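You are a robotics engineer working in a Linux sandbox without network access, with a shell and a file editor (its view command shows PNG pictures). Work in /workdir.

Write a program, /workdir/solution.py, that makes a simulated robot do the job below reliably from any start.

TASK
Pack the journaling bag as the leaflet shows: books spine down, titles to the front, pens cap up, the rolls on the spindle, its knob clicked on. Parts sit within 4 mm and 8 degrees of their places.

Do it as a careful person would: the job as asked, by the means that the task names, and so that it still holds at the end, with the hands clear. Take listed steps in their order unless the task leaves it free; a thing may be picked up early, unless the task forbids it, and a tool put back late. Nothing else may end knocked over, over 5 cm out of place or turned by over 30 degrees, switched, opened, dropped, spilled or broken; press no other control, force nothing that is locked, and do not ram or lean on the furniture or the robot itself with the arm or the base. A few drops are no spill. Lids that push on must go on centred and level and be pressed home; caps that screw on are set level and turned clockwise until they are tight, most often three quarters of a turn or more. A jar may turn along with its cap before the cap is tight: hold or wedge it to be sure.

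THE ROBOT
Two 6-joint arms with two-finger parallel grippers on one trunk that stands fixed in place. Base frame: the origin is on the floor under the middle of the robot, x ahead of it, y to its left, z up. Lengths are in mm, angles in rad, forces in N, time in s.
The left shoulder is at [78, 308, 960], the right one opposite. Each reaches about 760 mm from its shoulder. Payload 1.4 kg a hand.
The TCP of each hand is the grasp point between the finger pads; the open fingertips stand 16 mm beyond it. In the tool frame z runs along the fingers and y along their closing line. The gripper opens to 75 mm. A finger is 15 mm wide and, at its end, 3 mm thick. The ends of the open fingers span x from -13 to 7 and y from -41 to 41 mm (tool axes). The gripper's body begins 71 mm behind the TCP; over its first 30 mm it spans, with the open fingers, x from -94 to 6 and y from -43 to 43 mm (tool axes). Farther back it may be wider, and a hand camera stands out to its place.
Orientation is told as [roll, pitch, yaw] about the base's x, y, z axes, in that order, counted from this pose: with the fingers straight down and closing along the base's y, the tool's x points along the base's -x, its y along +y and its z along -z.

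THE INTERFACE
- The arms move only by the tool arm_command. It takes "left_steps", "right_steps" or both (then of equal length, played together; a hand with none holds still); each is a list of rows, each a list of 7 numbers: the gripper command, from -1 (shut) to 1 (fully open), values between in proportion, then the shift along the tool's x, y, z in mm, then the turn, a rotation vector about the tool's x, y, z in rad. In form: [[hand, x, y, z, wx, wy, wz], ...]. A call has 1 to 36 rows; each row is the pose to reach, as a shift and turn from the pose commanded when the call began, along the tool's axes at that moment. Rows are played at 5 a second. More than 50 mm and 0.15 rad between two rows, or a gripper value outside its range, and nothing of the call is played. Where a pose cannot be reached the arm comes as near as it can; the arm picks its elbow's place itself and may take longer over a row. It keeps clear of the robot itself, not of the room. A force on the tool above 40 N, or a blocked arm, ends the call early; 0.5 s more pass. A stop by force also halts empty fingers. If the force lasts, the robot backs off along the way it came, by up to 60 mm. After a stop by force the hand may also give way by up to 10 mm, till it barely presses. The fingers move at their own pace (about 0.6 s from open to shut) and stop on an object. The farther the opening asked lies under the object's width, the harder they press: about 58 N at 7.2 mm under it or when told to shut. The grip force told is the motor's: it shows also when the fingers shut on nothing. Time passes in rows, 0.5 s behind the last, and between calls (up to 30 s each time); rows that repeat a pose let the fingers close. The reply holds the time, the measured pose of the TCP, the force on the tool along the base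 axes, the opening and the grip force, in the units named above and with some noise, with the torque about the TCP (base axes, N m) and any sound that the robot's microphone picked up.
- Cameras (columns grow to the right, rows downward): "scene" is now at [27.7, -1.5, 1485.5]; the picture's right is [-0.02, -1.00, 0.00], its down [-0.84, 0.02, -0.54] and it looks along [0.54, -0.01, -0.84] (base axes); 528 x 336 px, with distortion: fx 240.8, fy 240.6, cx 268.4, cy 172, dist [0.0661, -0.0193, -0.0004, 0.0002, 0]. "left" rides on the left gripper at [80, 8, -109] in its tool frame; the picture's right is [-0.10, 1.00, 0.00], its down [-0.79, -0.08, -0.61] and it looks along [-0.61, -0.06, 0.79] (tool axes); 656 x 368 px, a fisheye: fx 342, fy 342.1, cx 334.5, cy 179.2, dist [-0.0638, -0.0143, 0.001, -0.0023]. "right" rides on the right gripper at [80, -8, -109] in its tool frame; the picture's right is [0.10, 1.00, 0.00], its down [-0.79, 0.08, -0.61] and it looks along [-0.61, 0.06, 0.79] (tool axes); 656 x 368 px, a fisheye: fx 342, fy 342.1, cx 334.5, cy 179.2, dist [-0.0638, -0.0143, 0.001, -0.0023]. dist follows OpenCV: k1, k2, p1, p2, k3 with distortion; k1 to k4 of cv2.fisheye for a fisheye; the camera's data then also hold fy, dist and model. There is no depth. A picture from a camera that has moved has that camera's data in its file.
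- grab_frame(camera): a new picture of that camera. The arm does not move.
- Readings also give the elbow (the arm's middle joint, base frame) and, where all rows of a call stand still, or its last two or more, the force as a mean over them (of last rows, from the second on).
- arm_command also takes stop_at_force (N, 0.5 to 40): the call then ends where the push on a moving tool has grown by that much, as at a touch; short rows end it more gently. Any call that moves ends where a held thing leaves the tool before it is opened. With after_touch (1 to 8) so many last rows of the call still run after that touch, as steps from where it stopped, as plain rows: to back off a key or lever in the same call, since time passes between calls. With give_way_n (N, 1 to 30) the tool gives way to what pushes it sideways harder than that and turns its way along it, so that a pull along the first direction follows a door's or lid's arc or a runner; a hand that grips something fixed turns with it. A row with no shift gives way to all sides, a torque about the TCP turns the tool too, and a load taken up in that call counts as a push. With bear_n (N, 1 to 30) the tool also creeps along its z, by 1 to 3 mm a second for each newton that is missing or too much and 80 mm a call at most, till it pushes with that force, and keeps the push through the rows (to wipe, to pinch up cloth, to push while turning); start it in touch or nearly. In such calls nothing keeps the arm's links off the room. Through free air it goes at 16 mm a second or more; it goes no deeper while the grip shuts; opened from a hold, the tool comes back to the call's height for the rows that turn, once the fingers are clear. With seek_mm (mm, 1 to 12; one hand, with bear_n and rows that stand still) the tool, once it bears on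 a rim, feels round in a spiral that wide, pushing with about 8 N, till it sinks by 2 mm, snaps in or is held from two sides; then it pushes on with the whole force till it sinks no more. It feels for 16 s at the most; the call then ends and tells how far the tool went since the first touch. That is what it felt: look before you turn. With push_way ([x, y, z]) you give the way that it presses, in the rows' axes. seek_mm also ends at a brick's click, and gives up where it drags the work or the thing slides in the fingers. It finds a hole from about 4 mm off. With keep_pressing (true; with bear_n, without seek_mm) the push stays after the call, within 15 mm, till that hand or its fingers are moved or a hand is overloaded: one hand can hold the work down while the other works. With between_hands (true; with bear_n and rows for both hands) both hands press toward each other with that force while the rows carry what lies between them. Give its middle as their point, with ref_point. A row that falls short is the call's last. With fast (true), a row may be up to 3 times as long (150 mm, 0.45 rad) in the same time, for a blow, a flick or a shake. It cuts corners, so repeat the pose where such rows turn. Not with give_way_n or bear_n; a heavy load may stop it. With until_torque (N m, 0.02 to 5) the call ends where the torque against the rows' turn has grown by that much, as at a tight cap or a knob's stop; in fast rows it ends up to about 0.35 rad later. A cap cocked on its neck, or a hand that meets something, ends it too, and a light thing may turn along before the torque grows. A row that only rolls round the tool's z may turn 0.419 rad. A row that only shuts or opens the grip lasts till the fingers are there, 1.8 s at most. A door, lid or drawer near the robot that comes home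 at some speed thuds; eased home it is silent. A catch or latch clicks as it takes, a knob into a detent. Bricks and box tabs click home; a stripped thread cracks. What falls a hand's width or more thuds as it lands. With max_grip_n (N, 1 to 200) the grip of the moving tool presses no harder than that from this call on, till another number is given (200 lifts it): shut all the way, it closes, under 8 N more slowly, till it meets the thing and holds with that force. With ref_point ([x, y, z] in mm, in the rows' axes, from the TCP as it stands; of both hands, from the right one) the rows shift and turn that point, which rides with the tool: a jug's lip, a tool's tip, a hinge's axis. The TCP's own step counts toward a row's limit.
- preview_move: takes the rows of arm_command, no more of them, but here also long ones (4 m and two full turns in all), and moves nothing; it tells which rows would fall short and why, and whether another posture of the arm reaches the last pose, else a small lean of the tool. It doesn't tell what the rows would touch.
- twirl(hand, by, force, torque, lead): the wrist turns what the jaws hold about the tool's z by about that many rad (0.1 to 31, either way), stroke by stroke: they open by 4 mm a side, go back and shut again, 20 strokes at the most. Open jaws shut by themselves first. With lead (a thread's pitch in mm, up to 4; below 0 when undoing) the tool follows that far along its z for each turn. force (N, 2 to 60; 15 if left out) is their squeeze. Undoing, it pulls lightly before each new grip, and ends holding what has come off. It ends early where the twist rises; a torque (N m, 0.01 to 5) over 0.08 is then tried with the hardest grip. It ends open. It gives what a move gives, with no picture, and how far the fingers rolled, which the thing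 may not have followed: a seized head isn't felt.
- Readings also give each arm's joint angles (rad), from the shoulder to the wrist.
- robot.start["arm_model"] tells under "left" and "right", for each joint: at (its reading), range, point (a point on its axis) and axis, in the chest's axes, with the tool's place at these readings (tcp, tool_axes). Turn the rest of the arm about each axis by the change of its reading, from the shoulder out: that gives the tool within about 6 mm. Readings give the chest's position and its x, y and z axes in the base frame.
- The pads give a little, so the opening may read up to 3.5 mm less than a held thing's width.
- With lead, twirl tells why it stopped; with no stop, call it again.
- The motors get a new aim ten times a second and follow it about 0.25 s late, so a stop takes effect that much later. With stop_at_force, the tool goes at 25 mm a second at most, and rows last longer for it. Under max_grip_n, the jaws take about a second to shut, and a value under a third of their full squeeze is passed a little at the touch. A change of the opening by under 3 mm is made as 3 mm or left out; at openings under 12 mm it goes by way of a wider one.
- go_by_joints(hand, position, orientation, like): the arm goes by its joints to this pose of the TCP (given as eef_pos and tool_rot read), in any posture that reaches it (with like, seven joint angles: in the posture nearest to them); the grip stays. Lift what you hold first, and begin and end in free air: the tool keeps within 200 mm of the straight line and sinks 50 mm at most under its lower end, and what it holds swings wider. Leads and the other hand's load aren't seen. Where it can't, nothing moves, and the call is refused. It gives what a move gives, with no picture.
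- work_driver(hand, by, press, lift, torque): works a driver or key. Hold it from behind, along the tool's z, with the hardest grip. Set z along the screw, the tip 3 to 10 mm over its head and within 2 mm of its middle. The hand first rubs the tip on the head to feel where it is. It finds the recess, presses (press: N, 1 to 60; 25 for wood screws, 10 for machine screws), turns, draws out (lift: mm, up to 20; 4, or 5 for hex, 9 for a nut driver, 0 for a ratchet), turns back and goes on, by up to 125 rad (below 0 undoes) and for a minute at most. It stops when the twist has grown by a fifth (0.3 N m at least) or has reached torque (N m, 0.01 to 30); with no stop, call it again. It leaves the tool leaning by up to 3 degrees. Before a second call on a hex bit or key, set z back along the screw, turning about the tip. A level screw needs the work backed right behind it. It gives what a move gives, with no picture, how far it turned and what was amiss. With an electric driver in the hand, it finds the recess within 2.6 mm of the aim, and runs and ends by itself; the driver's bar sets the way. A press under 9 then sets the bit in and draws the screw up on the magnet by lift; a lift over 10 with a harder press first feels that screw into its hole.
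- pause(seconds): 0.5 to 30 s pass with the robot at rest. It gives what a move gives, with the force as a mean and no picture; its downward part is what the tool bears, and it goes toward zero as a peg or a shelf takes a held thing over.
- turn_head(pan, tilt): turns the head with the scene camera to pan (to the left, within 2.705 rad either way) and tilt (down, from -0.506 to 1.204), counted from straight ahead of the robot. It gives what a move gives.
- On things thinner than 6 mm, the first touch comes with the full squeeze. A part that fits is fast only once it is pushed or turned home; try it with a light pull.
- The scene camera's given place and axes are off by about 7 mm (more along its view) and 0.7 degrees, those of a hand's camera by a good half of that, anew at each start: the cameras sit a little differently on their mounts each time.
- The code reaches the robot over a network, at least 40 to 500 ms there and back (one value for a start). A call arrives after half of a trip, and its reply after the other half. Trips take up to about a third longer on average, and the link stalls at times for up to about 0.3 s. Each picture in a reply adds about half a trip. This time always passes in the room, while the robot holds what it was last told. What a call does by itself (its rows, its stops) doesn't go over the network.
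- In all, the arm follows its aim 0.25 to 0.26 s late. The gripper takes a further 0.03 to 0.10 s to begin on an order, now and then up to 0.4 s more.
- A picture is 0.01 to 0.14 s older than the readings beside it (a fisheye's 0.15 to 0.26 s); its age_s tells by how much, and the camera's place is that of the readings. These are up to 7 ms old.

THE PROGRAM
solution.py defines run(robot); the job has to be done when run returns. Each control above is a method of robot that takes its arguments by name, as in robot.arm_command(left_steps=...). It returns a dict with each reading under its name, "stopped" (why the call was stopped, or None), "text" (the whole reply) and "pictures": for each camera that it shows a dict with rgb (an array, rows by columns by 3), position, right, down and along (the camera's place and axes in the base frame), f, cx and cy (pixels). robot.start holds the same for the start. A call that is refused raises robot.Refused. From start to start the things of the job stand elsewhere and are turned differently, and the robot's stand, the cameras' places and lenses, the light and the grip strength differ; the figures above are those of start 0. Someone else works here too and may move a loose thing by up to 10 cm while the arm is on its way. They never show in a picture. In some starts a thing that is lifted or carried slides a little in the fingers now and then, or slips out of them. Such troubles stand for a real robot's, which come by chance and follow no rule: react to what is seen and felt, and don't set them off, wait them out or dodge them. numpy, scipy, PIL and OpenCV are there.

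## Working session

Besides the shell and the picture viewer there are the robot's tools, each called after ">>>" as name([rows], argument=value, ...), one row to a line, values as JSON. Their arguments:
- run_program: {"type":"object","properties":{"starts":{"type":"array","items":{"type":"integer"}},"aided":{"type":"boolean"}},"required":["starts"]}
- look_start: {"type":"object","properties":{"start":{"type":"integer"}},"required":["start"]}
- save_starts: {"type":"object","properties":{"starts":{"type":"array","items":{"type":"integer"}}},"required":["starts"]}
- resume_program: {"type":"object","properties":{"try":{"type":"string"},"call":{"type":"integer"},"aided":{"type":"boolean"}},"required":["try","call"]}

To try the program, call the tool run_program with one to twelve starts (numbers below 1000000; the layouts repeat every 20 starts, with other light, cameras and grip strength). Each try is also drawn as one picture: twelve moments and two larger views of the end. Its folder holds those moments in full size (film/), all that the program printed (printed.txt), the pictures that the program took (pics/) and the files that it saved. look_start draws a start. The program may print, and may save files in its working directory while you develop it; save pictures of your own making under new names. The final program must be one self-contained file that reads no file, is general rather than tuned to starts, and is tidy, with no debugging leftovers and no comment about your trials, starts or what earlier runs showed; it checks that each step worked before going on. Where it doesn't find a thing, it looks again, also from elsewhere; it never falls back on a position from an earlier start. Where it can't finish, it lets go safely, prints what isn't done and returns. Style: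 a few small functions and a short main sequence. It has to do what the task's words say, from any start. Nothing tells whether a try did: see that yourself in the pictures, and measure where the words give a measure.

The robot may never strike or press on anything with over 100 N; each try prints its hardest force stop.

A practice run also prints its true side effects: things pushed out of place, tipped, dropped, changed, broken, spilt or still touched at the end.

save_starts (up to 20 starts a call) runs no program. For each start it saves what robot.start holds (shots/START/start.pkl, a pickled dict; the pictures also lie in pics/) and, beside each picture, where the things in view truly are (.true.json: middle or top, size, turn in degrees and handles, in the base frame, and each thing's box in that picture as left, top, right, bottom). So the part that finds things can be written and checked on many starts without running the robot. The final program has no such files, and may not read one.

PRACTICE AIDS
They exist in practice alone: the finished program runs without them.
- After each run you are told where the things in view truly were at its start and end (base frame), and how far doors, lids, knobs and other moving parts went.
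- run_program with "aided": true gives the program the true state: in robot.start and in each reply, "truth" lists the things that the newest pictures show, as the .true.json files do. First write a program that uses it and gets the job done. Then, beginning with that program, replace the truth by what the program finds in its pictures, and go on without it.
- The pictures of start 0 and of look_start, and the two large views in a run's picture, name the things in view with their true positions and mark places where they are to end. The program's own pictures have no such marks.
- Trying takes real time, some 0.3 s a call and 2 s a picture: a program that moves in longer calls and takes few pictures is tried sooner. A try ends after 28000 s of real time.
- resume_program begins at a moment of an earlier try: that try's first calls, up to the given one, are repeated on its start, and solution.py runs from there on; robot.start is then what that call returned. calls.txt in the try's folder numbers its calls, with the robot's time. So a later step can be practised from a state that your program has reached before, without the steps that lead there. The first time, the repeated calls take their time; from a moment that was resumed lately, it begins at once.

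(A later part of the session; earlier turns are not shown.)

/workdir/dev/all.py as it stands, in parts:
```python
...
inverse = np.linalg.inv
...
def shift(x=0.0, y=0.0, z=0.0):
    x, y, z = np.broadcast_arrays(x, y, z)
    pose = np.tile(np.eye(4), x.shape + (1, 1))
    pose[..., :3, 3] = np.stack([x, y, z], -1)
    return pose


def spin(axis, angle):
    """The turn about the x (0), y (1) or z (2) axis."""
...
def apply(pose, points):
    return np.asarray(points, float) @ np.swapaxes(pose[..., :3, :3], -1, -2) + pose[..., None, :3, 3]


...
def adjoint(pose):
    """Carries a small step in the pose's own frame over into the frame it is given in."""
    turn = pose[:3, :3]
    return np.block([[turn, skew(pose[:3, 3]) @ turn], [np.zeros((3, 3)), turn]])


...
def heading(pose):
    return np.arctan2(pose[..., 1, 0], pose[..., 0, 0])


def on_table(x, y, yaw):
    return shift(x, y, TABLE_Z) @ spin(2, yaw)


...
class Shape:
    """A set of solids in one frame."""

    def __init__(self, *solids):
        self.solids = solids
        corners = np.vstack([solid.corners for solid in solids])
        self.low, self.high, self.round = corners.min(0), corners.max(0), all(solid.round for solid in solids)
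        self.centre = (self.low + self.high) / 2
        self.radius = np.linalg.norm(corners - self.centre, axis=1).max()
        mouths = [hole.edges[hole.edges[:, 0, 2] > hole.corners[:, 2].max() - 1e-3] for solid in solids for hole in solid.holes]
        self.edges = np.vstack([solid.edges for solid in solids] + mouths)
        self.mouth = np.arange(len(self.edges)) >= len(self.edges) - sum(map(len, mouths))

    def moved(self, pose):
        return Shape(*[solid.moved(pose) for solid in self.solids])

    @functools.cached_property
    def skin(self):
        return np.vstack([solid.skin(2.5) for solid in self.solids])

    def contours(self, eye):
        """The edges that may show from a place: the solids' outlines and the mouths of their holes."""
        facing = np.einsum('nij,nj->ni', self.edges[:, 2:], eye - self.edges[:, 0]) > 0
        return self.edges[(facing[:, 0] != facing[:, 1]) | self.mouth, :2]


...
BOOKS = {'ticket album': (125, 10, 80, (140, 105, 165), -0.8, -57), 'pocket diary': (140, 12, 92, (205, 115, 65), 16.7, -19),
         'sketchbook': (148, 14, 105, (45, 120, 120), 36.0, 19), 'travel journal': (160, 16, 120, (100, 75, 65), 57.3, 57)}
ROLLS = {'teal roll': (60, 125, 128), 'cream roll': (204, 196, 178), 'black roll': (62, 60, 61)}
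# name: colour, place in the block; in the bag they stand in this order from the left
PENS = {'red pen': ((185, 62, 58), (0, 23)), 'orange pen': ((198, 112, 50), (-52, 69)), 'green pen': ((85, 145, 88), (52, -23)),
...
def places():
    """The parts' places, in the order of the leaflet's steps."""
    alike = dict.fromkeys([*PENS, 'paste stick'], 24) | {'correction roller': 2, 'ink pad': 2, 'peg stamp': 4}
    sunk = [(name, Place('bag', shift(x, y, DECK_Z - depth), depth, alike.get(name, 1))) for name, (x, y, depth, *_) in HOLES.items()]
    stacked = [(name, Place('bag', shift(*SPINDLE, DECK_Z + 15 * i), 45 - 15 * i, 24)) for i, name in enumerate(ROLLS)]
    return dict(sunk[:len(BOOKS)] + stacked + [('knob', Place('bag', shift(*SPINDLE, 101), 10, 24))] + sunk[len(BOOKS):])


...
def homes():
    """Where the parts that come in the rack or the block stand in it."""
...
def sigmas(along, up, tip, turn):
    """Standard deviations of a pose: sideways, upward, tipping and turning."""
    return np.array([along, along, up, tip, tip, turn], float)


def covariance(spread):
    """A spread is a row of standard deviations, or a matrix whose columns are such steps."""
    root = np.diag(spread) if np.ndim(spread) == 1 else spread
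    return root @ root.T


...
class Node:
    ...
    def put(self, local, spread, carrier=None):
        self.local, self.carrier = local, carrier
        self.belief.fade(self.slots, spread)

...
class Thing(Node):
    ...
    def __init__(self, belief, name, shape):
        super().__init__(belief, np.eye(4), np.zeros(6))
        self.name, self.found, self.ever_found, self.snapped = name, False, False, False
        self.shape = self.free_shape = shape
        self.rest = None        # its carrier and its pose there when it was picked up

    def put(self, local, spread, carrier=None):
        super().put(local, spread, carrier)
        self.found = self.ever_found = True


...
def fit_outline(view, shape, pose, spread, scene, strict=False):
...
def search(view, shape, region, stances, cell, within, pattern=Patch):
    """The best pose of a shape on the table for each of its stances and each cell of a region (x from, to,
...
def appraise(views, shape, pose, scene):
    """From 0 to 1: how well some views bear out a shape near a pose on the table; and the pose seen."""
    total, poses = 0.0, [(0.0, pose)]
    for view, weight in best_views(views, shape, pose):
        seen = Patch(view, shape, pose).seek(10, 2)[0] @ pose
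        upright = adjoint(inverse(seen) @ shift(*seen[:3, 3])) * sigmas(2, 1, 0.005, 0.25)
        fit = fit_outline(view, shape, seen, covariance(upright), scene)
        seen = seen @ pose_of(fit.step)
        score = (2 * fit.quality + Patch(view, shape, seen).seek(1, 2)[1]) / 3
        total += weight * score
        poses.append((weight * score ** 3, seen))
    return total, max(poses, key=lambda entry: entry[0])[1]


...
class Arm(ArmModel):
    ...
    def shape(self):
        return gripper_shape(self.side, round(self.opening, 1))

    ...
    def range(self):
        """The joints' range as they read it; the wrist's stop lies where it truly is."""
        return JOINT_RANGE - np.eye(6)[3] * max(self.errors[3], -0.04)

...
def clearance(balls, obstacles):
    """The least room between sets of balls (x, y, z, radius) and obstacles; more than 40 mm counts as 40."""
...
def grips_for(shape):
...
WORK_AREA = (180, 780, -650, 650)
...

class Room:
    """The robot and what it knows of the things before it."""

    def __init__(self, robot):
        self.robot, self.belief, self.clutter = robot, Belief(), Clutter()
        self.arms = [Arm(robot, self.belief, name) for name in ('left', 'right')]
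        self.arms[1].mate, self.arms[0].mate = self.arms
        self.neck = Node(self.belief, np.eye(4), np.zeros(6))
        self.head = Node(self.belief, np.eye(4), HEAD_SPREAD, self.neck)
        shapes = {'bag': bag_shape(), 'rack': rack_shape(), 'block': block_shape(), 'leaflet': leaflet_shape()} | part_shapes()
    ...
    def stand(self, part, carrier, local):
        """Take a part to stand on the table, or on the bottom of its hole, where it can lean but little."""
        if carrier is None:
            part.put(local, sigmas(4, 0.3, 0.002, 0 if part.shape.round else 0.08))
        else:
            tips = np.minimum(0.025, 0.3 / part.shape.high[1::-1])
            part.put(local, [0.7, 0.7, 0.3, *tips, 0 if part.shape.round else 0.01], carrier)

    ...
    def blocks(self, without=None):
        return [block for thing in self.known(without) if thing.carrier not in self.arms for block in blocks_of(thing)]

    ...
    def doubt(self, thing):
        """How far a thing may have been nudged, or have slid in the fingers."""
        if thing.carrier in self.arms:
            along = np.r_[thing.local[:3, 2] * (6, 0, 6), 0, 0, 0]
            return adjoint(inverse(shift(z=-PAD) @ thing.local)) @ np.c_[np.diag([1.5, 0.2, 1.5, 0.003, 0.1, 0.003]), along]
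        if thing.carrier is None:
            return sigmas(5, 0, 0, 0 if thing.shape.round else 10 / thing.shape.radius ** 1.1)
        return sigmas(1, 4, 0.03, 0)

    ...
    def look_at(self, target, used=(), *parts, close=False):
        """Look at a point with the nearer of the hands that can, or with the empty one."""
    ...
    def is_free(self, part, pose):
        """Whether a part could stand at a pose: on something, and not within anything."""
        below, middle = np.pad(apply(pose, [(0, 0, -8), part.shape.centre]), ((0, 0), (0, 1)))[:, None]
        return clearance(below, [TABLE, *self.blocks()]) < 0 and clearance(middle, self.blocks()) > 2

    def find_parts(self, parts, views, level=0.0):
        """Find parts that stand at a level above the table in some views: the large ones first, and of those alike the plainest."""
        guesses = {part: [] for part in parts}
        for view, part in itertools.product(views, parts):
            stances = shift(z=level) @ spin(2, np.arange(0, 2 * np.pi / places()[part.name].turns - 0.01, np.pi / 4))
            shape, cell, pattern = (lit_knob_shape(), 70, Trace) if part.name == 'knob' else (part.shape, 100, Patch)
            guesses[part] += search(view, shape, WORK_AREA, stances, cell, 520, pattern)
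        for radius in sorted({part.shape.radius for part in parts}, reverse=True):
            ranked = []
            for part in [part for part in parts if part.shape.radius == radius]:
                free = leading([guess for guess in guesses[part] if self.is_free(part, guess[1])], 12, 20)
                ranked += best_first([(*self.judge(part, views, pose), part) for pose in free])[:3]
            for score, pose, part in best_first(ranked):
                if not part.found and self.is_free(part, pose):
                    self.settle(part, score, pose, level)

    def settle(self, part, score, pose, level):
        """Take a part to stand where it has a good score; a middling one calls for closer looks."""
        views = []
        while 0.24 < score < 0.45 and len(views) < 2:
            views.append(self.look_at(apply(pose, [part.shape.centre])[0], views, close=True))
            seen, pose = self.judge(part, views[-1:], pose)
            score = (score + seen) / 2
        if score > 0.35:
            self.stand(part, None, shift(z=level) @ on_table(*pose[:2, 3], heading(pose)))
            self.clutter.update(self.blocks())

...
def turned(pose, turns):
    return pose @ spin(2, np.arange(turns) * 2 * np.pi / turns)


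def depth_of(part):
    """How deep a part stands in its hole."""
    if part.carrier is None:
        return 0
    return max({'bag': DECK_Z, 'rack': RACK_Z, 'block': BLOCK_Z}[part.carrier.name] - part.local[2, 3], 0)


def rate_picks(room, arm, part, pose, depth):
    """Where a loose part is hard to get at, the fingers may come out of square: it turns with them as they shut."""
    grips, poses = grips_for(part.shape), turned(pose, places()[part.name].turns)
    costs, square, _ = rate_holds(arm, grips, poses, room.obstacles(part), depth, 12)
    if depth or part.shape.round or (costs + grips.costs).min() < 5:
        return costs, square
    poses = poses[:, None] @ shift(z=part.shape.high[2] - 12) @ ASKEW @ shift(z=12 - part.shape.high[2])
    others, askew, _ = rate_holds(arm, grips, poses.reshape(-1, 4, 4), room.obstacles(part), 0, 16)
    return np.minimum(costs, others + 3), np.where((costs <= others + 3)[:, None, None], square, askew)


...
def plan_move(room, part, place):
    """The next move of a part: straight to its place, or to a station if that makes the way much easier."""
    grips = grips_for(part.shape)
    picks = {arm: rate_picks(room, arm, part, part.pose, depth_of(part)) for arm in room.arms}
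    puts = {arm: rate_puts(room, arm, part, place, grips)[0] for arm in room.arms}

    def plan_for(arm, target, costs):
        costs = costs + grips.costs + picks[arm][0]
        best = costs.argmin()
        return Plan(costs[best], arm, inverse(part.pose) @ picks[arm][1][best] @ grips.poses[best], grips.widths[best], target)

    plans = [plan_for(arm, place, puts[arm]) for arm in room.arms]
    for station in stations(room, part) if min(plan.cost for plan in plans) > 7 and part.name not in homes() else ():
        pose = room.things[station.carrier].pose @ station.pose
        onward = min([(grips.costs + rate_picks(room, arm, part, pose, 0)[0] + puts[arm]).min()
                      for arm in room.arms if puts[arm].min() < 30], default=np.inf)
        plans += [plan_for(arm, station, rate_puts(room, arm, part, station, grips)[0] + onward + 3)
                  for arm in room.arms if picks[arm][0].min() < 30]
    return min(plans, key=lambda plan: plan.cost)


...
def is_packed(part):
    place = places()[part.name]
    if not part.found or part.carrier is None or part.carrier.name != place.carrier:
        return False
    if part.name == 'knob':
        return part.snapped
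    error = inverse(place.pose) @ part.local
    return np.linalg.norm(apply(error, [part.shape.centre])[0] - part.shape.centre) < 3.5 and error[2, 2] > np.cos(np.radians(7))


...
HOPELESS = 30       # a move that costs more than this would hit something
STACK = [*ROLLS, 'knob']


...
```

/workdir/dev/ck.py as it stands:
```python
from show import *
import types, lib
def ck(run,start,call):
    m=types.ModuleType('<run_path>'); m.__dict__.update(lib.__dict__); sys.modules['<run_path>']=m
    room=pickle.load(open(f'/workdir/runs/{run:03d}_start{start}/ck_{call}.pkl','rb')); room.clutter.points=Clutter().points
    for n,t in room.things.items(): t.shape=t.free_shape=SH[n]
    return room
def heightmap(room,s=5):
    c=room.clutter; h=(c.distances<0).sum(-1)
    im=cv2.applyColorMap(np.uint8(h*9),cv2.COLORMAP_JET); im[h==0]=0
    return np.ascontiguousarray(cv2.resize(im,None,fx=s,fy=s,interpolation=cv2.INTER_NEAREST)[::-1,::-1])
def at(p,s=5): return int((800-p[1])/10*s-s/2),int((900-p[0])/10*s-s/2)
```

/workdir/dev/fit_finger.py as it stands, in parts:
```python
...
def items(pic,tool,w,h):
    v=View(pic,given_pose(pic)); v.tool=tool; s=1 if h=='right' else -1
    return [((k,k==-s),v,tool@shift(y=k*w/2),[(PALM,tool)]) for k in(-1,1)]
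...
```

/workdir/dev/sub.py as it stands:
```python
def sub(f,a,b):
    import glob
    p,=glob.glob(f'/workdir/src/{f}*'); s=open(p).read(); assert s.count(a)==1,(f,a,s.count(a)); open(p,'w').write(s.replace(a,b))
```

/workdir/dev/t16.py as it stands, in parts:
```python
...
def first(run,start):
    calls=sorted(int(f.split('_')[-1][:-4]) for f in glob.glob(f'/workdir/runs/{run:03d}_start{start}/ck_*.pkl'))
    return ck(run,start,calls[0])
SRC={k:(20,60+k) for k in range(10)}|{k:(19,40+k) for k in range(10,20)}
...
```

```bash
cd /workdir; grep -n -A60 "===== ink pad" runs/024_start94/notes.txt | cut -c1-190 | head -90; ls runs/024_start94/*.pkl; cat dev/show.py
```

```text
397:[407] ===== ink pad
398-[407] PLAN ink pad right 6.4 w35 [ 1.6  2.1 52.6] [-0.1 -0.3 -1. ] bag [ 85.8 -53.8]
399-[409]   look r bag:0.50/316/0.9 block:0.65/93/0.5 ink pa:0.49/70/0.1 leafle:0.62/319/0.4
400-[411]   look r bag:0.53/563/2.1 block:0.43>0.46/459/0.8 ink pa:0.58/217/0.5
401-[414]   look r bag:0.61/529/1.2 block:0.48/395/0.6 ink pa:0.30>0.33/240/2.4
402-[414] taken 36.1 [ 0.9 -1.3  3.5 -8.2  1.6  2. ]
403-[414] insertion cost 0.3 gap 0
404-[415] TEXT stopped in row 7 (right hand): the held thing left the tool; the commanded pose is now the measured one
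405-[415] STOPPED stopped in row 7 (right hand): the held thing left the tool; the commanded pose is now the measured one
406-[417] MISHAP the ink pad has slipped out
407-[419]    slide 80 [-1.2 -0.7 75.6] [ 3.1 -0.2  0.7]
408-[422]   look r bag:0.48/425/1.0 block:0.60/309/0.7 ink pa:0.01>0.41/37/21.4 leafle:0.92/142/0.7
409-[424]   look r block:0.58/1155/1.1 ink pa:0.04>0.22/72/24.1 leafle:0.74/147/1.0
410-[426]   look r bag:0.50/529/1.6 block:0.66/495/0.5 ink pa:0.11>0.13/97/1.7 leafle:0.44/455/2.4
411-[429]   look r bag:0.45/615/1.3 block:0.61/834/1.3 leafle:0.72/210/1.2
412-[431]   look r bag:0.45>0.55/330/2.6 block:0.64/916/1.3 leafle:0.64/181/1.1
413-[433]   look r bag:0.49/1126/1.2 block:0.55/804/0.9
414-[433] MISSING ink pad [ 564.4 -251.1] 64.0
415-[435]   look r bag:0.52/1602/1.1 rack:0.53/133/0.6 ink pa:0.08>0.31/82/11.5
416-[437]   look r bag:0.54/2377/1.9 rack:0.46/157/0.3 block:0.65/541/0.2 ink pa:0.11>0.15/97/3.2 leafle:0.48/241/1.3
417-[439]   look r bag:0.52/1278/1.7 rack:0.61/119/0.3 ink pa:0.14/217/2.3
418-[442]   look l 
419-[445]   look l bag:0.56/1559/0.9
420-[447]   look l rack:0.39/1026/1.5
421-[449]   look l bag:0.60/450/0.7 rack:0.68/1388/1.4
422-[452]   look r bag:0.33>0.47/78/7.8 block:0.56/716/1.8 leafle:0.58/265/0.5
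423-[454]   look r bag:0.54/1775/1.0 rack:0.67/531/0.4 block:0.57/799/0.5 leafle:0.38>0.59/310/3.1
424-[456]   look r bag:0.44/1624/1.4 rack:0.47/971/1.9
425-[458]   look r bag:0.53/176/0.6 block:0.49/586/1.5 leafle:0.78/304/2.1
426-[460]   look r bag:0.46/2122/0.5 rack:0.64/568/1.7 block:0.62/363/0.4
427-[460] MISSING ink pad [ 564.4 -251.1] 64.0
428-[462]   look r bag:0.53/2094/1.0 rack:0.66/586/0.9 block:0.39/136/0.6 ink pa:0.08>0.30/80/11.0
429-[464]   look r bag:0.53/2348/1.4 rack:0.48/142/0.3 block:0.63/538/0.1 ink pa:0.09>0.16/105/3.2 leafle:0.70/239/0.8
430-[466]   look r bag:0.50/1014/0.7 rack:0.54/136/0.3 ink pa:0.14>0.16/210/1.0
431-[466] MISHAP the ink pad is not to be seen
432-[467]    slide 80 [-0.6 -1.5 80.3] [-1.3  0.6 -1.3]
433-[470]   look r bag:0.55/1267/2.1 rack:0.64/270/0.7 block:0.47/219/0.7 ink pa:0.01/90/12.1
434-[472]   look r block:0.59/1145/0.9 ink pa:0.03>0.20/60/33.1 leafle:0.85/147/0.8
435-[474]   look r bag:0.56/546/1.3 block:0.67/505/0.6 ink pa:0.12>0.13/92/5.3 leafle:0.34>0.52/336/3.4
436-[477]   look r bag:0.47>0.51/607/0.9 block:0.61/842/1.1 leafle:0.72/210/2.3
437-[479]   look r bag:0.45>0.53/322/2.5 block:0.62/924/0.9 leafle:0.69/176/1.3
438-[479] MISSING ink pad [ 564.4 -251.1] 64.0
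439-[481]   look r bag:0.54/1927/1.0 rack:0.69/535/0.4 block:0.54/813/0.8 ink pa:0.15>0.17/168/0.5 leafle:0.65/96/0.4
440-[483]   look r bag:0.55/2321/1.1 rack:0.47>0.53/133/1.7 block:0.64/546/0.3 ink pa:0.13/177/1.8 leafle:0.55/236/0.9
441-[485]   look r bag:0.51/1021/0.9 rack:0.53/136/0.2 ink pa:0.13>0.17/200/6.1
442-[488]   look l rack:0.48/604/0.6
443-[490]   look l bag:0.58/918/1.3 block:0.58/612/0.5 leafle:0.42>0.48/263/3.6
444-[493]   look l bag:0.34>0.39/293/2.1 rack:0.66/1829/0.5
445-[496]   look r block:0.53/840/2.6 leafle:0.70/247/0.6
446-[498]   look r bag:0.50/1603/0.3 rack:0.70/142/0.4
447-[500]   look r bag:0.49/1410/1.8 block:0.53/556/0.8
448-[503]   look l rack:0.49/204/0.6
449-[506]   look r bag:0.45>0.58/341/2.9 block:0.57/1006/3.0 leafle:0.71/321/1.1
450-[508]   look r bag:0.53/516/1.6 block:0.60/747/0.2 leafle:0.73/885/2.3
451-[511]   look l rack:0.73/1241/0.5
452-[514]   look r bag:0.55/551/2.8 block:0.62/909/0.9 leafle:0.68/158/0.2
453-[517]   look r bag:0.53/759/0.8 rack:0.70/1250/1.1
454-[517] MISSING ink pad [ 564.4 -251.1] 64.0
455-[519]   look r bag:0.43/2295/0.6 rack:0.69/428/0.5 block:0.70/97/0.5 ink pa:0.14>0.21/97/5.0
456-[521]   look r bag:0.58/2079/1.4 rack:0.47/319/0.6 block:0.54/122/0.4 ink pa:0.05>0.08/122/2.5 leafle:0.47/232/1.3
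457-[523]   look r bag:0.51/1782/1.5 block:0.66/537/0.9 ink pa:0.14/150/1.1 leafle:0.71/276/0.6
runs/024_start94/ck_103.pkl
runs/024_start94/ck_127.pkl
runs/024_start94/ck_145.pkl
runs/024_start94/ck_165.pkl
runs/024_start94/ck_183.pkl
runs/024_start94/ck_346.pkl
runs/024_start94/ck_365.pkl
runs/024_start94/ck_389.pkl
runs/024_start94/ck_407.pkl
runs/024_start94/ck_47.pkl
runs/024_start94/ck_65.pkl
runs/024_start94/ck_83.pkl
runs/024_start94/log.pkl
# show.py run start cols scale call.. [-n] [-c name width]: pictures of a logged run with the fitted outlines
from lib import *
SH={'leaflet':leaflet_shape(),'bag':bag_shape(),'rack':rack_shape(),'block':block_shape()}|part_shapes()
def load(run,start):
    d=f'/workdir/runs/{int(run):03d}_start{start}'; D=pickle.load(open(d+'/log.pkl','rb')); D['dir']=d; return D
def picture(D,call):
    (cam,p),=D['log'][call-1][2]['pictures'].items(); p=dict(p)
    files=sorted([f for f in glob.glob(D['dir']+'/pics/*.png') if '/000_' not in f],key=lambda f:int(f.split('/')[-1].split('_')[0]))
    f=files[sum(e is not None and e[0]=='grab_frame' for e in D['log'][:call])-1+(D['log'][0] is None)]; assert cam in f.split('/')[-1]
    p['rgb']=cv2.imread(f)[...,::-1].copy(); return p
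def shot(D,call): return [s for s in D['shots'] if s['call']==call][-1]
def view_of(D,call):
    s=shot(D,call); return View(picture(D,call),s['camera'],[(gripper_shape(a,round(w,1)),p) for a,w,p in s['arms']]),{n:(SH[n],p) for n,p in s['poses'].items()}
def outlines(D,call,names=None):
    v,sc=view_of(D,call)
    return v,[Outline(v,*sc[n],[x for k,x in sc.items() if k!=n],2000) for n in names or shot(D,call)['fits'] if n in sc]
def draw(D,c,scale,bare=False,crop=None,gain=1.3):
    try: v,o=outlines(D,c)
    except IndexError: p=picture(D,c); v,o=View(p,given_pose(p),[]),[]
    if crop:
        n=[k for k in SH if k.startswith(crop[0])][0]; at=v.project(apply(inverse(v.pose)@shot(D,c)['poses'][n],[SH[n].centre]))[0]
        im=np.ascontiguousarray(overlay(v,[] if bare else o,scale,(at,crop[1]),gain))
    else:
        im=overlay(v,[] if bare else o,max(scale,1),gain=gain); im=cv2.resize(np.ascontiguousarray(im),(int(656*scale),int(368*scale)),interpolation=cv2.INTER_AREA)
    cv2.putText(im,str(c),(4,16),0,.55,(0,255,255),1); return im
if __name__=='__main__':
    a=sys.argv[1:]; crop=None
    if '-c' in a: i=a.index('-c'); crop=(a[i+1],int(a[i+2])); a=a[:i]+a[i+3:]
    bare='-n' in a; a=[x for x in a if x!='-n']; D=load(a[0],a[1])
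    tile([draw(D,c,float(a[3]),bare,crop) for c in list(map(int,a[4:])) or [s['call'] for s in D['shots']]],int(a[2]))
```

```bash
cd /workdir/dev; export OMP_NUM_THREADS=1 OPENBLAS_NUM_THREADS=1; rm -rf /tmp/src_025; cp -r ../src /tmp/src_025; cat t16.py; cat sv.py | head -40
```

```text
# offline: plan costs over the whole job, from the first checkpoint of a run of each layout
from ck import *
def first(run,start):
    calls=sorted(int(f.split('_')[-1][:-4]) for f in glob.glob(f'/workdir/runs/{run:03d}_start{start}/ck_*.pkl'))
    return ck(run,start,calls[0])
SRC={k:(20,60+k) for k in range(10)}|{k:(19,40+k) for k in range(10,20)}
SRC[1]=(int(glob.glob('/workdir/runs/*_start41')[-1].split('/')[-1][:3]),41)
if __name__=='__main__':
  for i in sys.argv[1:]:
    room=first(*SRC[int(i)]); out=[]; t0=time.time()
    for name,place in places().items():
        part=room.things[name]
        if not part.found: out.append(name+' ???'); room.stand(part,room.things['bag'],place.pose); continue
        for k in range(3):
            p=plan_move(room,part,place); out.append(f"{name[:3]}:{p.arm.name[0]}{p.cost:.0f}{'' if p.place is place else '>'}")
            if p.place.depth: room.stand(part,room.things[p.place.carrier],p.place.pose)
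            else: room.stand(part,None,room.things[p.place.carrier].pose@p.place.pose)
            if p.place is place: break
    print(i,' '.join(out),f'{time.time()-t0:.0f}s',flush=True)
# survey data of runs 14/15
from lib import *
SH={'bag':bag_shape(),'rack':rack_shape(),'block':block_shape()}|part_shapes()
def survey(d):
    D=pickle.load(open(d+'/log.pkl','rb')); last=int(glob.glob(d+'/ck_*.pkl')[0].split('_')[-1][:-4]); V=[]
    for s in D['shots']:
        if s['call']>last: break
        p=dict(list(D['log'][s['call']-1][2]['pictures'].values())[0]); p['rgb']=cv2.imdecode(p['rgb'],1)
        V.append((s,p))
    T={}
    for e in [(0,0,D['start'])]+D['log'][:last]:
        for t in e[2].get('truth',[]) if e else []:
            T.setdefault(t['name'] if 'name' in t else t,t)
    return V,T,D
DIRS=sorted(glob.glob('/workdir/runs/01[45]_*'))
if __name__=='__main__':
    for d in DIRS:
        V,T,D=survey(d); print(d[-11:],len(V),len(T))
        if d==DIRS[0] or d==DIRS[-1]:
            for k,t in T.items(): print('  ',str(t)[:200])
def views_of(d):
    V,T,D=survey(d); views=[]
    for s,p in V[1:]:
        v=View(p,s['camera']); v.hands=[(gripper_shape(a,round(w,1)),q) for a,w,q in s['arms']]; views.append(v)
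    return views,{n:q for n,q in V[-1][0]['poses'].items()},T
KNOB={20:(414,335),21:(509,464),22:(318,437),23:(335,506),24:(485,542),25:(293,446),26:(296,371),27:(498,239),28:(353,345),29:(389,533),30:(392,269),31:(356,488),32:(299,452),34:(480,480),35:(460,543)}
```

```bash
cd /workdir/dev; export OMP_NUM_THREADS=1 OPENBLAS_NUM_THREADS=1
cat > /tmp/f3.py <<'EOF'
from sub import sub
sub('p2','''    @functools.cached_property
    def skin(self):''','''    def middle(self, pose):
        return apply(pose, [self.centre])[0]

    def height(self, pose):
        return np.abs(pose[2, :3]) @ (self.high - self.low)

    @functools.cached_property
    def skin(self):''')
sub('p1','''def on_table(x, y, yaw):''','''def is_upright(pose):
    return pose[2, 2] > 0.7


def on_table(x, y, yaw):''')
sub('p3','''# name: colour, place in the block;''','''STACK = [*ROLLS, 'knob']
# name: colour, place in the block;''')
sub('p9','''STACK = [*ROLLS, 'knob']
''','')
sub('p4','''def covariance(spread):''','''def level_spread(shape, pose, along, up, tip, turn):
    """The same along the room's axes, about a shape's middle. One that stands on a round foot has no turn."""
    turn *= not (shape.round and is_upright(pose))
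    return adjoint(inverse(pose) @ shift(*shape.middle(pose))) * sigmas(along, up, tip, turn)


def covariance(spread):''')
sub('p4','''        self.rest = None        # its carrier and its pose there when it was picked up
''','''        self.rest = None        # its carrier and its pose there when it was picked up
        self.lost_at = None
''')
sub('p5','''        upright = adjoint(inverse(seen) @ shift(*seen[:3, 3])) * sigmas(2, 1, 0.005, 0.25)
        fit = fit_outline(view, shape, seen, covariance(upright), scene)
''','''        fit = fit_outline(view, shape, seen, covariance(level_spread(shape, seen, 2, 1, 0.005, 0.25)), scene)
''')
sub('p8','''class Room:
''','''def sides_of(part):
    """How a part may rest with its middle over the origin: upright or, if it may have been dropped, lying."""
    turns = [np.eye(4)]
    if part.rest and part.name not in (*BOOKS, *STACK):
        turns += [spin(axis, np.pi / 2) for axis in range(1 if part.shape.round else 2)]
    return [shift(z=part.shape.height(turn) / 2) @ turn @ shift(*-part.shape.centre) for turn in turns]


def stances_of(part):
    """A part's sides, each in the headings that it is sought in."""
    upright = np.arange(0, 2 * np.pi / places()[part.name].turns - 0.01, np.pi / 4)
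    return np.concatenate([spin(2, upright if is_upright(side) else np.arange(24) * np.pi / 12) @ side for side in sides_of(part)])


class Room:
''')
sub('p8','''            part.put(local, sigmas(4, 0.3, 0.002, 0 if part.shape.round else 0.08))
''','''            part.put(local, level_spread(part.shape, local, 4, 0.3, 0.002, 0.08))
''')
sub('p8','''            return sigmas(5, 0, 0, 0 if thing.shape.round else 10 / thing.shape.radius ** 1.1)
''','''            return level_spread(thing.shape, thing.pose, 5, 0, 0, 10 / thing.shape.radius ** 1.1)
''')
sub('p8','''        """Whether a part could stand at a pose: on something, and not within anything."""
        below, middle = np.pad(apply(pose, [(0, 0, -8), part.shape.centre]), ((0, 0), (0, 1)))[:, None]
''','''        """Whether a part could rest at a pose: on something, and not within anything."""
        middle = np.append(part.shape.middle(pose), 0)[None]
        below = middle - (0, 0, part.shape.height(pose) / 2 + 8, 0)
''')
sub('p8','''            stances = shift(z=level) @ spin(2, np.arange(0, 2 * np.pi / places()[part.name].turns - 0.01, np.pi / 4))
''','')
sub('p8','search(view, shape, WORK_AREA, stances, cell, 520, pattern)','search(view, shape, WORK_AREA, shift(z=level) @ stances_of(part), cell, 520, pattern)')
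sub('p8','"""Find parts that stand at a level','"""Find parts that rest at a level')
sub('p8','''        """Take a part to stand where it has''','''        """Take a part to rest where it has''')
sub('p8','''self.look_at(apply(pose, [part.shape.centre])[0], views, close=True)''','''self.look_at(part.shape.middle(pose), views, close=True)''')
sub('p8','''            self.stand(part, None, shift(z=level) @ on_table(*pose[:2, 3], heading(pose)))
''','''            side = max(sides_of(part), key=lambda side: side[2, :3] @ pose[2, :3])
            pose = pose @ inverse(side)
            self.stand(part, None, shift(z=level) @ on_table(*pose[:2, 3], heading(pose)) @ side)
''')
sub('p8','''        if thing.carrier in self.arms:
            thing.carrier, thing.local = thing.rest
        thing.found = False
''','''        thing.found, thing.lost_at = False, thing.shape.middle(thing.pose)
        if thing.carrier in self.arms:
            thing.carrier, thing.local = thing.rest
''')
sub('p9','''    grips, poses = grips_for(part.shape), turned(pose, places()[part.name].turns)
    costs, square, _ =''','''    grips, poses = grips_for(part.shape), turned(pose, min(places()[part.name].turns, 24 if is_upright(pose) else 4))
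    if not is_upright(pose):
        poses = np.concatenate([shift(z=higher) @ poses for higher in (0, 2, 4, 6)])
    costs, square, _ =''')
sub('p9','''    if depth or part.shape.round or (costs''','''    if depth or part.shape.round or not is_upright(pose) or (costs''')
sub('p9','''    """Where a loose part is hard to get at, the fingers may come out of square: it turns with them as they shut."""''','''    """A lying part may be gripped above its middle, to keep the fingers off the table. Where a loose
    part is hard to get at, they may come out of square: it turns with them as they shut."""''')
sub('p9','''> 7 and part.name not in homes() else ():''','''> 7 and depth_of(part) == 0 else ():''')
sub('p9','''rate_picks(room, arm, part, pose, 0)[0]''','''rate_picks(room, arm, part, pose, station.depth)[0]''')
sub('p9','''np.linalg.norm(apply(error, [part.shape.centre])[0] - part.shape.centre)''','''np.linalg.norm(part.shape.middle(error) - part.shape.centre)''')
EOF
PYTHONPATH=. python /tmp/f3.py; cat ck.py
cat > t17.py <<'EOF'
# offline: can fallen parts be planned for?
from t16 import *
rng=np.random.default_rng(int(sys.argv[1]))
for i in sys.argv[1:]:
    room=first(*SRC[int(i)]); t0=time.time()
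    for name,place in places().items():
        part=room.things[name]
        if name not in (*BOOKS,*STACK) and part.found and name not in ('orange pen','blue pen'):
            home=part.pose[:3,3]; part.rest=part.carrier,part.local; out=[]
            for k in range(4):
                while True:
                    pose=on_table(*(home[:2]+rng.normal(size=2)*70),rng.uniform(0,7))@sides_of(part)[1]
                    if pose[0,3]>230 and clearance(np.pad(apply(pose,part.shape.skin[::10]),((0,0),(0,1))),room.blocks(part))>2: break
                room.stand(part,None,pose); p=plan_move(room,part,place); tool=pose@p.grip
                out.append(f"{p.arm.name[0]}{p.cost:4.0f}{' ' if p.place is place else '>'} t{np.degrees(np.arccos(-p.grip[2,2])):.0f} at{pose[:2,3].round()}")
            print(i,name[:8].ljust(8),' | '.join(out),f'{time.time()-t0:.0f}s',flush=True)
        room.stand(part,room.things['bag'],place.pose)
EOF
(timeout 250 python t17.py 0 5 > /tmp/a.txt 2>&1 &  timeout 250 python t17.py 14 18 > /tmp/b.txt 2>&1; wait); cat /tmp/a.txt /tmp/b.txt
```

```text
from show import *
import types, lib
def ck(run,start,call):
    m=types.ModuleType('<run_path>'); m.__dict__.update(lib.__dict__); sys.modules['<run_path>']=m
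    room=pickle.load(open(f'/workdir/runs/{run:03d}_start{start}/ck_{call}.pkl','rb')); room.clutter.points=Clutter().points
    for n,t in room.things.items(): t.shape=t.free_shape=SH[n]
    return room
def heightmap(room,s=5):
    c=room.clutter; h=(c.distances<0).sum(-1)
    im=cv2.applyColorMap(np.uint8(h*9),cv2.COLORMAP_JET); im[h==0]=0
    return np.ascontiguousarray(cv2.resize(im,None,fx=s,fy=s,interpolation=cv2.INTER_NEAREST)[::-1,::-1])
def at(p,s=5): return int((800-p[1])/10*s-s/2),int((900-p[0])/10*s-s/2)
0 eraser   r1763122> t52 at[ 325. -348.] | r793636956  t45 at[ 279. -338.] | l1285592  t15 at[ 381. -396.] | l1285582  t60 at[ 379. -371.] 2s
0 correcti r  50  t75 at[ 297. -138.] | r   3  t45 at[ 342. -119.] | l   7> t45 at[409. -55.] | r   3  t45 at[ 298. -112.] 7s
0 peg stam r1144528  t82 at[ 647. -499.] | l inf  t90 at[ 561. -502.] | r3815934624  t60 at[ 703. -377.] | r  53  t45 at[ 690. -516.] 21s
0 ink pad  r65679> t82 at[ 656. -479.] | l inf  t90 at[ 596. -517.] | l inf  t90 at[ 529. -510.] | r  81  t75 at[ 308. -412.] 26s
0 paste st r  42> t68 at[ 323. -323.] | r3283  t82 at[ 495. -499.] | r1901  t82 at[ 540. -503.] | r  27> t68 at[ 687. -433.] 34s
0 ruler    r344113405  t68 at[ 686. -338.] | r23713345  t52 at[ 306. -279.] | l26617332  t90 at[ 437. -130.] | l inf  t90 at[ 604. -349.] 36s
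0 red pen  r  39  t52 at[ 617. -497.] | r   2  t45 at[ 370. -530.] | r  12  t90 at[ 593. -491.] | r   9  t68 at[ 603. -394.] 45s
0 green pe r   4  t45 at[ 335. -581.] | r   7  t82 at[ 275. -347.] | r   6  t75 at[ 331. -602.] | r1056717  t90 at[ 576. -377.] 52s
0 purple p r   3  t45 at[ 449. -515.] | r  56  t52 at[ 528. -499.] | r  10  t82 at[ 439. -488.] | l inf  t90 at[ 592. -453.] 60s
5 eraser   l3313288  t23 at[ 243. -284.] | r72825159  t8 at[ 249. -300.] | r4457261  t82 at[ 236. -249.] | r1285550  t45 at[ 233. -237.] 2s
5 correcti r 117> t68 at[ 240. -125.] | r2384835  t30 at[ 248. -166.] | r 488  t75 at[ 247. -158.] | r616589244  t82 at[ 265. -167.] 8s
5 peg stam r   6  t68 at[ 235. -401.] | r442483  t60 at[ 320. -404.] | r 105  t45 at[ 380. -428.] | r1110813  t60 at[ 231. -260.] 19s
5 ink pad  r  23> t52 at[ 520. -322.] | r  89> t60 at[ 487. -242.] | r 107> t68 at[ 529. -258.] | r4896> t82 at[ 500. -277.] 26s
5 paste st l  55  t52 at[ 233. -300.] | r 117> t60 at[248. -97.] | r  23  t82 at[ 461. -312.] | r   6  t52 at[ 297. -113.] 34s
5 ruler    r6191654077  t15 at[ 562. -225.] | l inf  t90 at[ 453. -260.] | l inf  t90 at[ 487. -289.] | l42115379  t15 at[ 590. -354.] 37s
5 red pen  r   4  t52 at[ 256. -285.] | r  21  t82 at[ 464. -387.] | r  23  t82 at[ 457. -283.] | r  61  t90 at[ 496. -328.] 45s
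5 green pe r  23  t82 at[ 496. -287.] | r  96  t30 at[ 299. -394.] | r   7  t82 at[ 235. -306.] | r1074388  t90 at[ 265. -393.] 54s
5 purple p r  24> t68 at[ 496. -301.] | r   8  t75 at[ 516. -396.] | r 118> t82 at[ 512. -362.] | r  28> t75 at[ 561. -368.] 64s
14 eraser   r3317384> t23 at[317. -32.] | l1285550  t45 at[ 245. -320.] | r1292554> t23 at[ 269. -174.] | l13325112  t82 at[ 404. -159.] 2s
14 correcti l inf  t90 at[ 684. -105.] | r759584403  t82 at[ 701. -173.] | r2463848  t15 at[667.  14.] | l inf  t90 at[584. -70.] 10s
14 peg stam r   8  t75 at[ 303. -494.] | r2448  t60 at[ 454. -388.] | r375272  t82 at[ 413. -391.] | r 749  t53 at[ 528. -457.] 30s
14 ink pad  r969268235  t82 at[ 608. -209.] | r  72  t75 at[ 560. -195.] | l95633057  t68 at[ 639. -165.] | r540410  t0 at[ 712. -266.] 38s
14 paste st r   2  t45 at[ 300. -252.] | r   2  t45 at[ 295. -294.] | r   2  t45 at[ 321. -322.] | r 993  t60 at[ 641. -281.] 45s
14 ruler    r4876867  t8 at[ 699. -238.] | l inf  t90 at[ 269. -184.] | r24498758  t52 at[ 553. -418.] | l inf  t90 at[ 319. -301.] 47s
14 red pen  r 140  t75 at[ 402. -417.] | r   6  t82 at[ 242. -316.] | l inf  t90 at[ 586. -395.] | r   6  t82 at[ 256. -427.] 55s
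14 green pe l   4  t45 at[ 349. -384.] | l   2  t45 at[ 350. -380.] | r   7> t52 at[ 505. -432.] | r   5  t75 at[ 344. -295.] 62s
14 purple p r  12  t90 at[ 370. -444.] | r3822  t82 at[ 373. -355.] | r1056735  t82 at[ 589. -311.] | r  20  t45 at[ 634. -161.] 72s
18 eraser   l inf  t90 at[ 339. -140.] | l213599081  t0 at[ 416. -166.] | r1285419  t30 at[ 393. -183.] | r1285560  t60 at[ 350. -199.] 2s
18 correcti l 148  t82 at[319.  21.] | l12139  t82 at[271.  56.] | r   3  t52 at[234.  43.] | l   8  t82 at[270. -32.] 13s
18 peg stam r198324  t82 at[ 406. -411.] | r 160  t82 at[ 368. -441.] | r  52  t75 at[ 316. -402.] | r 193  t75 at[ 314. -454.] 53s
18 ink pad  l  11> t45 at[ 377. -282.] | r41331278171  t82 at[ 242. -312.] | r540384  t22 at[ 357. -187.] | r   3  t45 at[ 361. -287.] 65s
18 paste st r   5  t60 at[ 337. -297.] | r   2  t45 at[ 286. -445.] | r 216> t75 at[ 612. -220.] | r 105  t82 at[ 365. -267.] 72s
18 ruler    r115300107  t68 at[ 592. -370.] | r130413791  t15 at[ 673. -291.] | r117814956  t75 at[ 586. -326.] | l inf  t90 at[ 311. -186.] 75s
18 red pen  r  70  t82 at[ 642. -352.] | r1056713  t82 at[ 592. -143.] | r   5  t75 at[ 327. -301.] | r4014698807  t82 at[ 612. -264.] 82s
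18 green pe r   4  t45 at[ 379. -461.] | r   7  t82 at[ 266. -298.] | r   4  t45 at[ 306. -487.] | r  59  t82 at[ 383. -393.] 89s
18 purple p r6006779  t75 at[ 649. -388.] | r  18  t90 at[ 279. -346.] | l inf  t90 at[ 725. -323.] | r  46> t60 at[ 591. -402.] 97s
```

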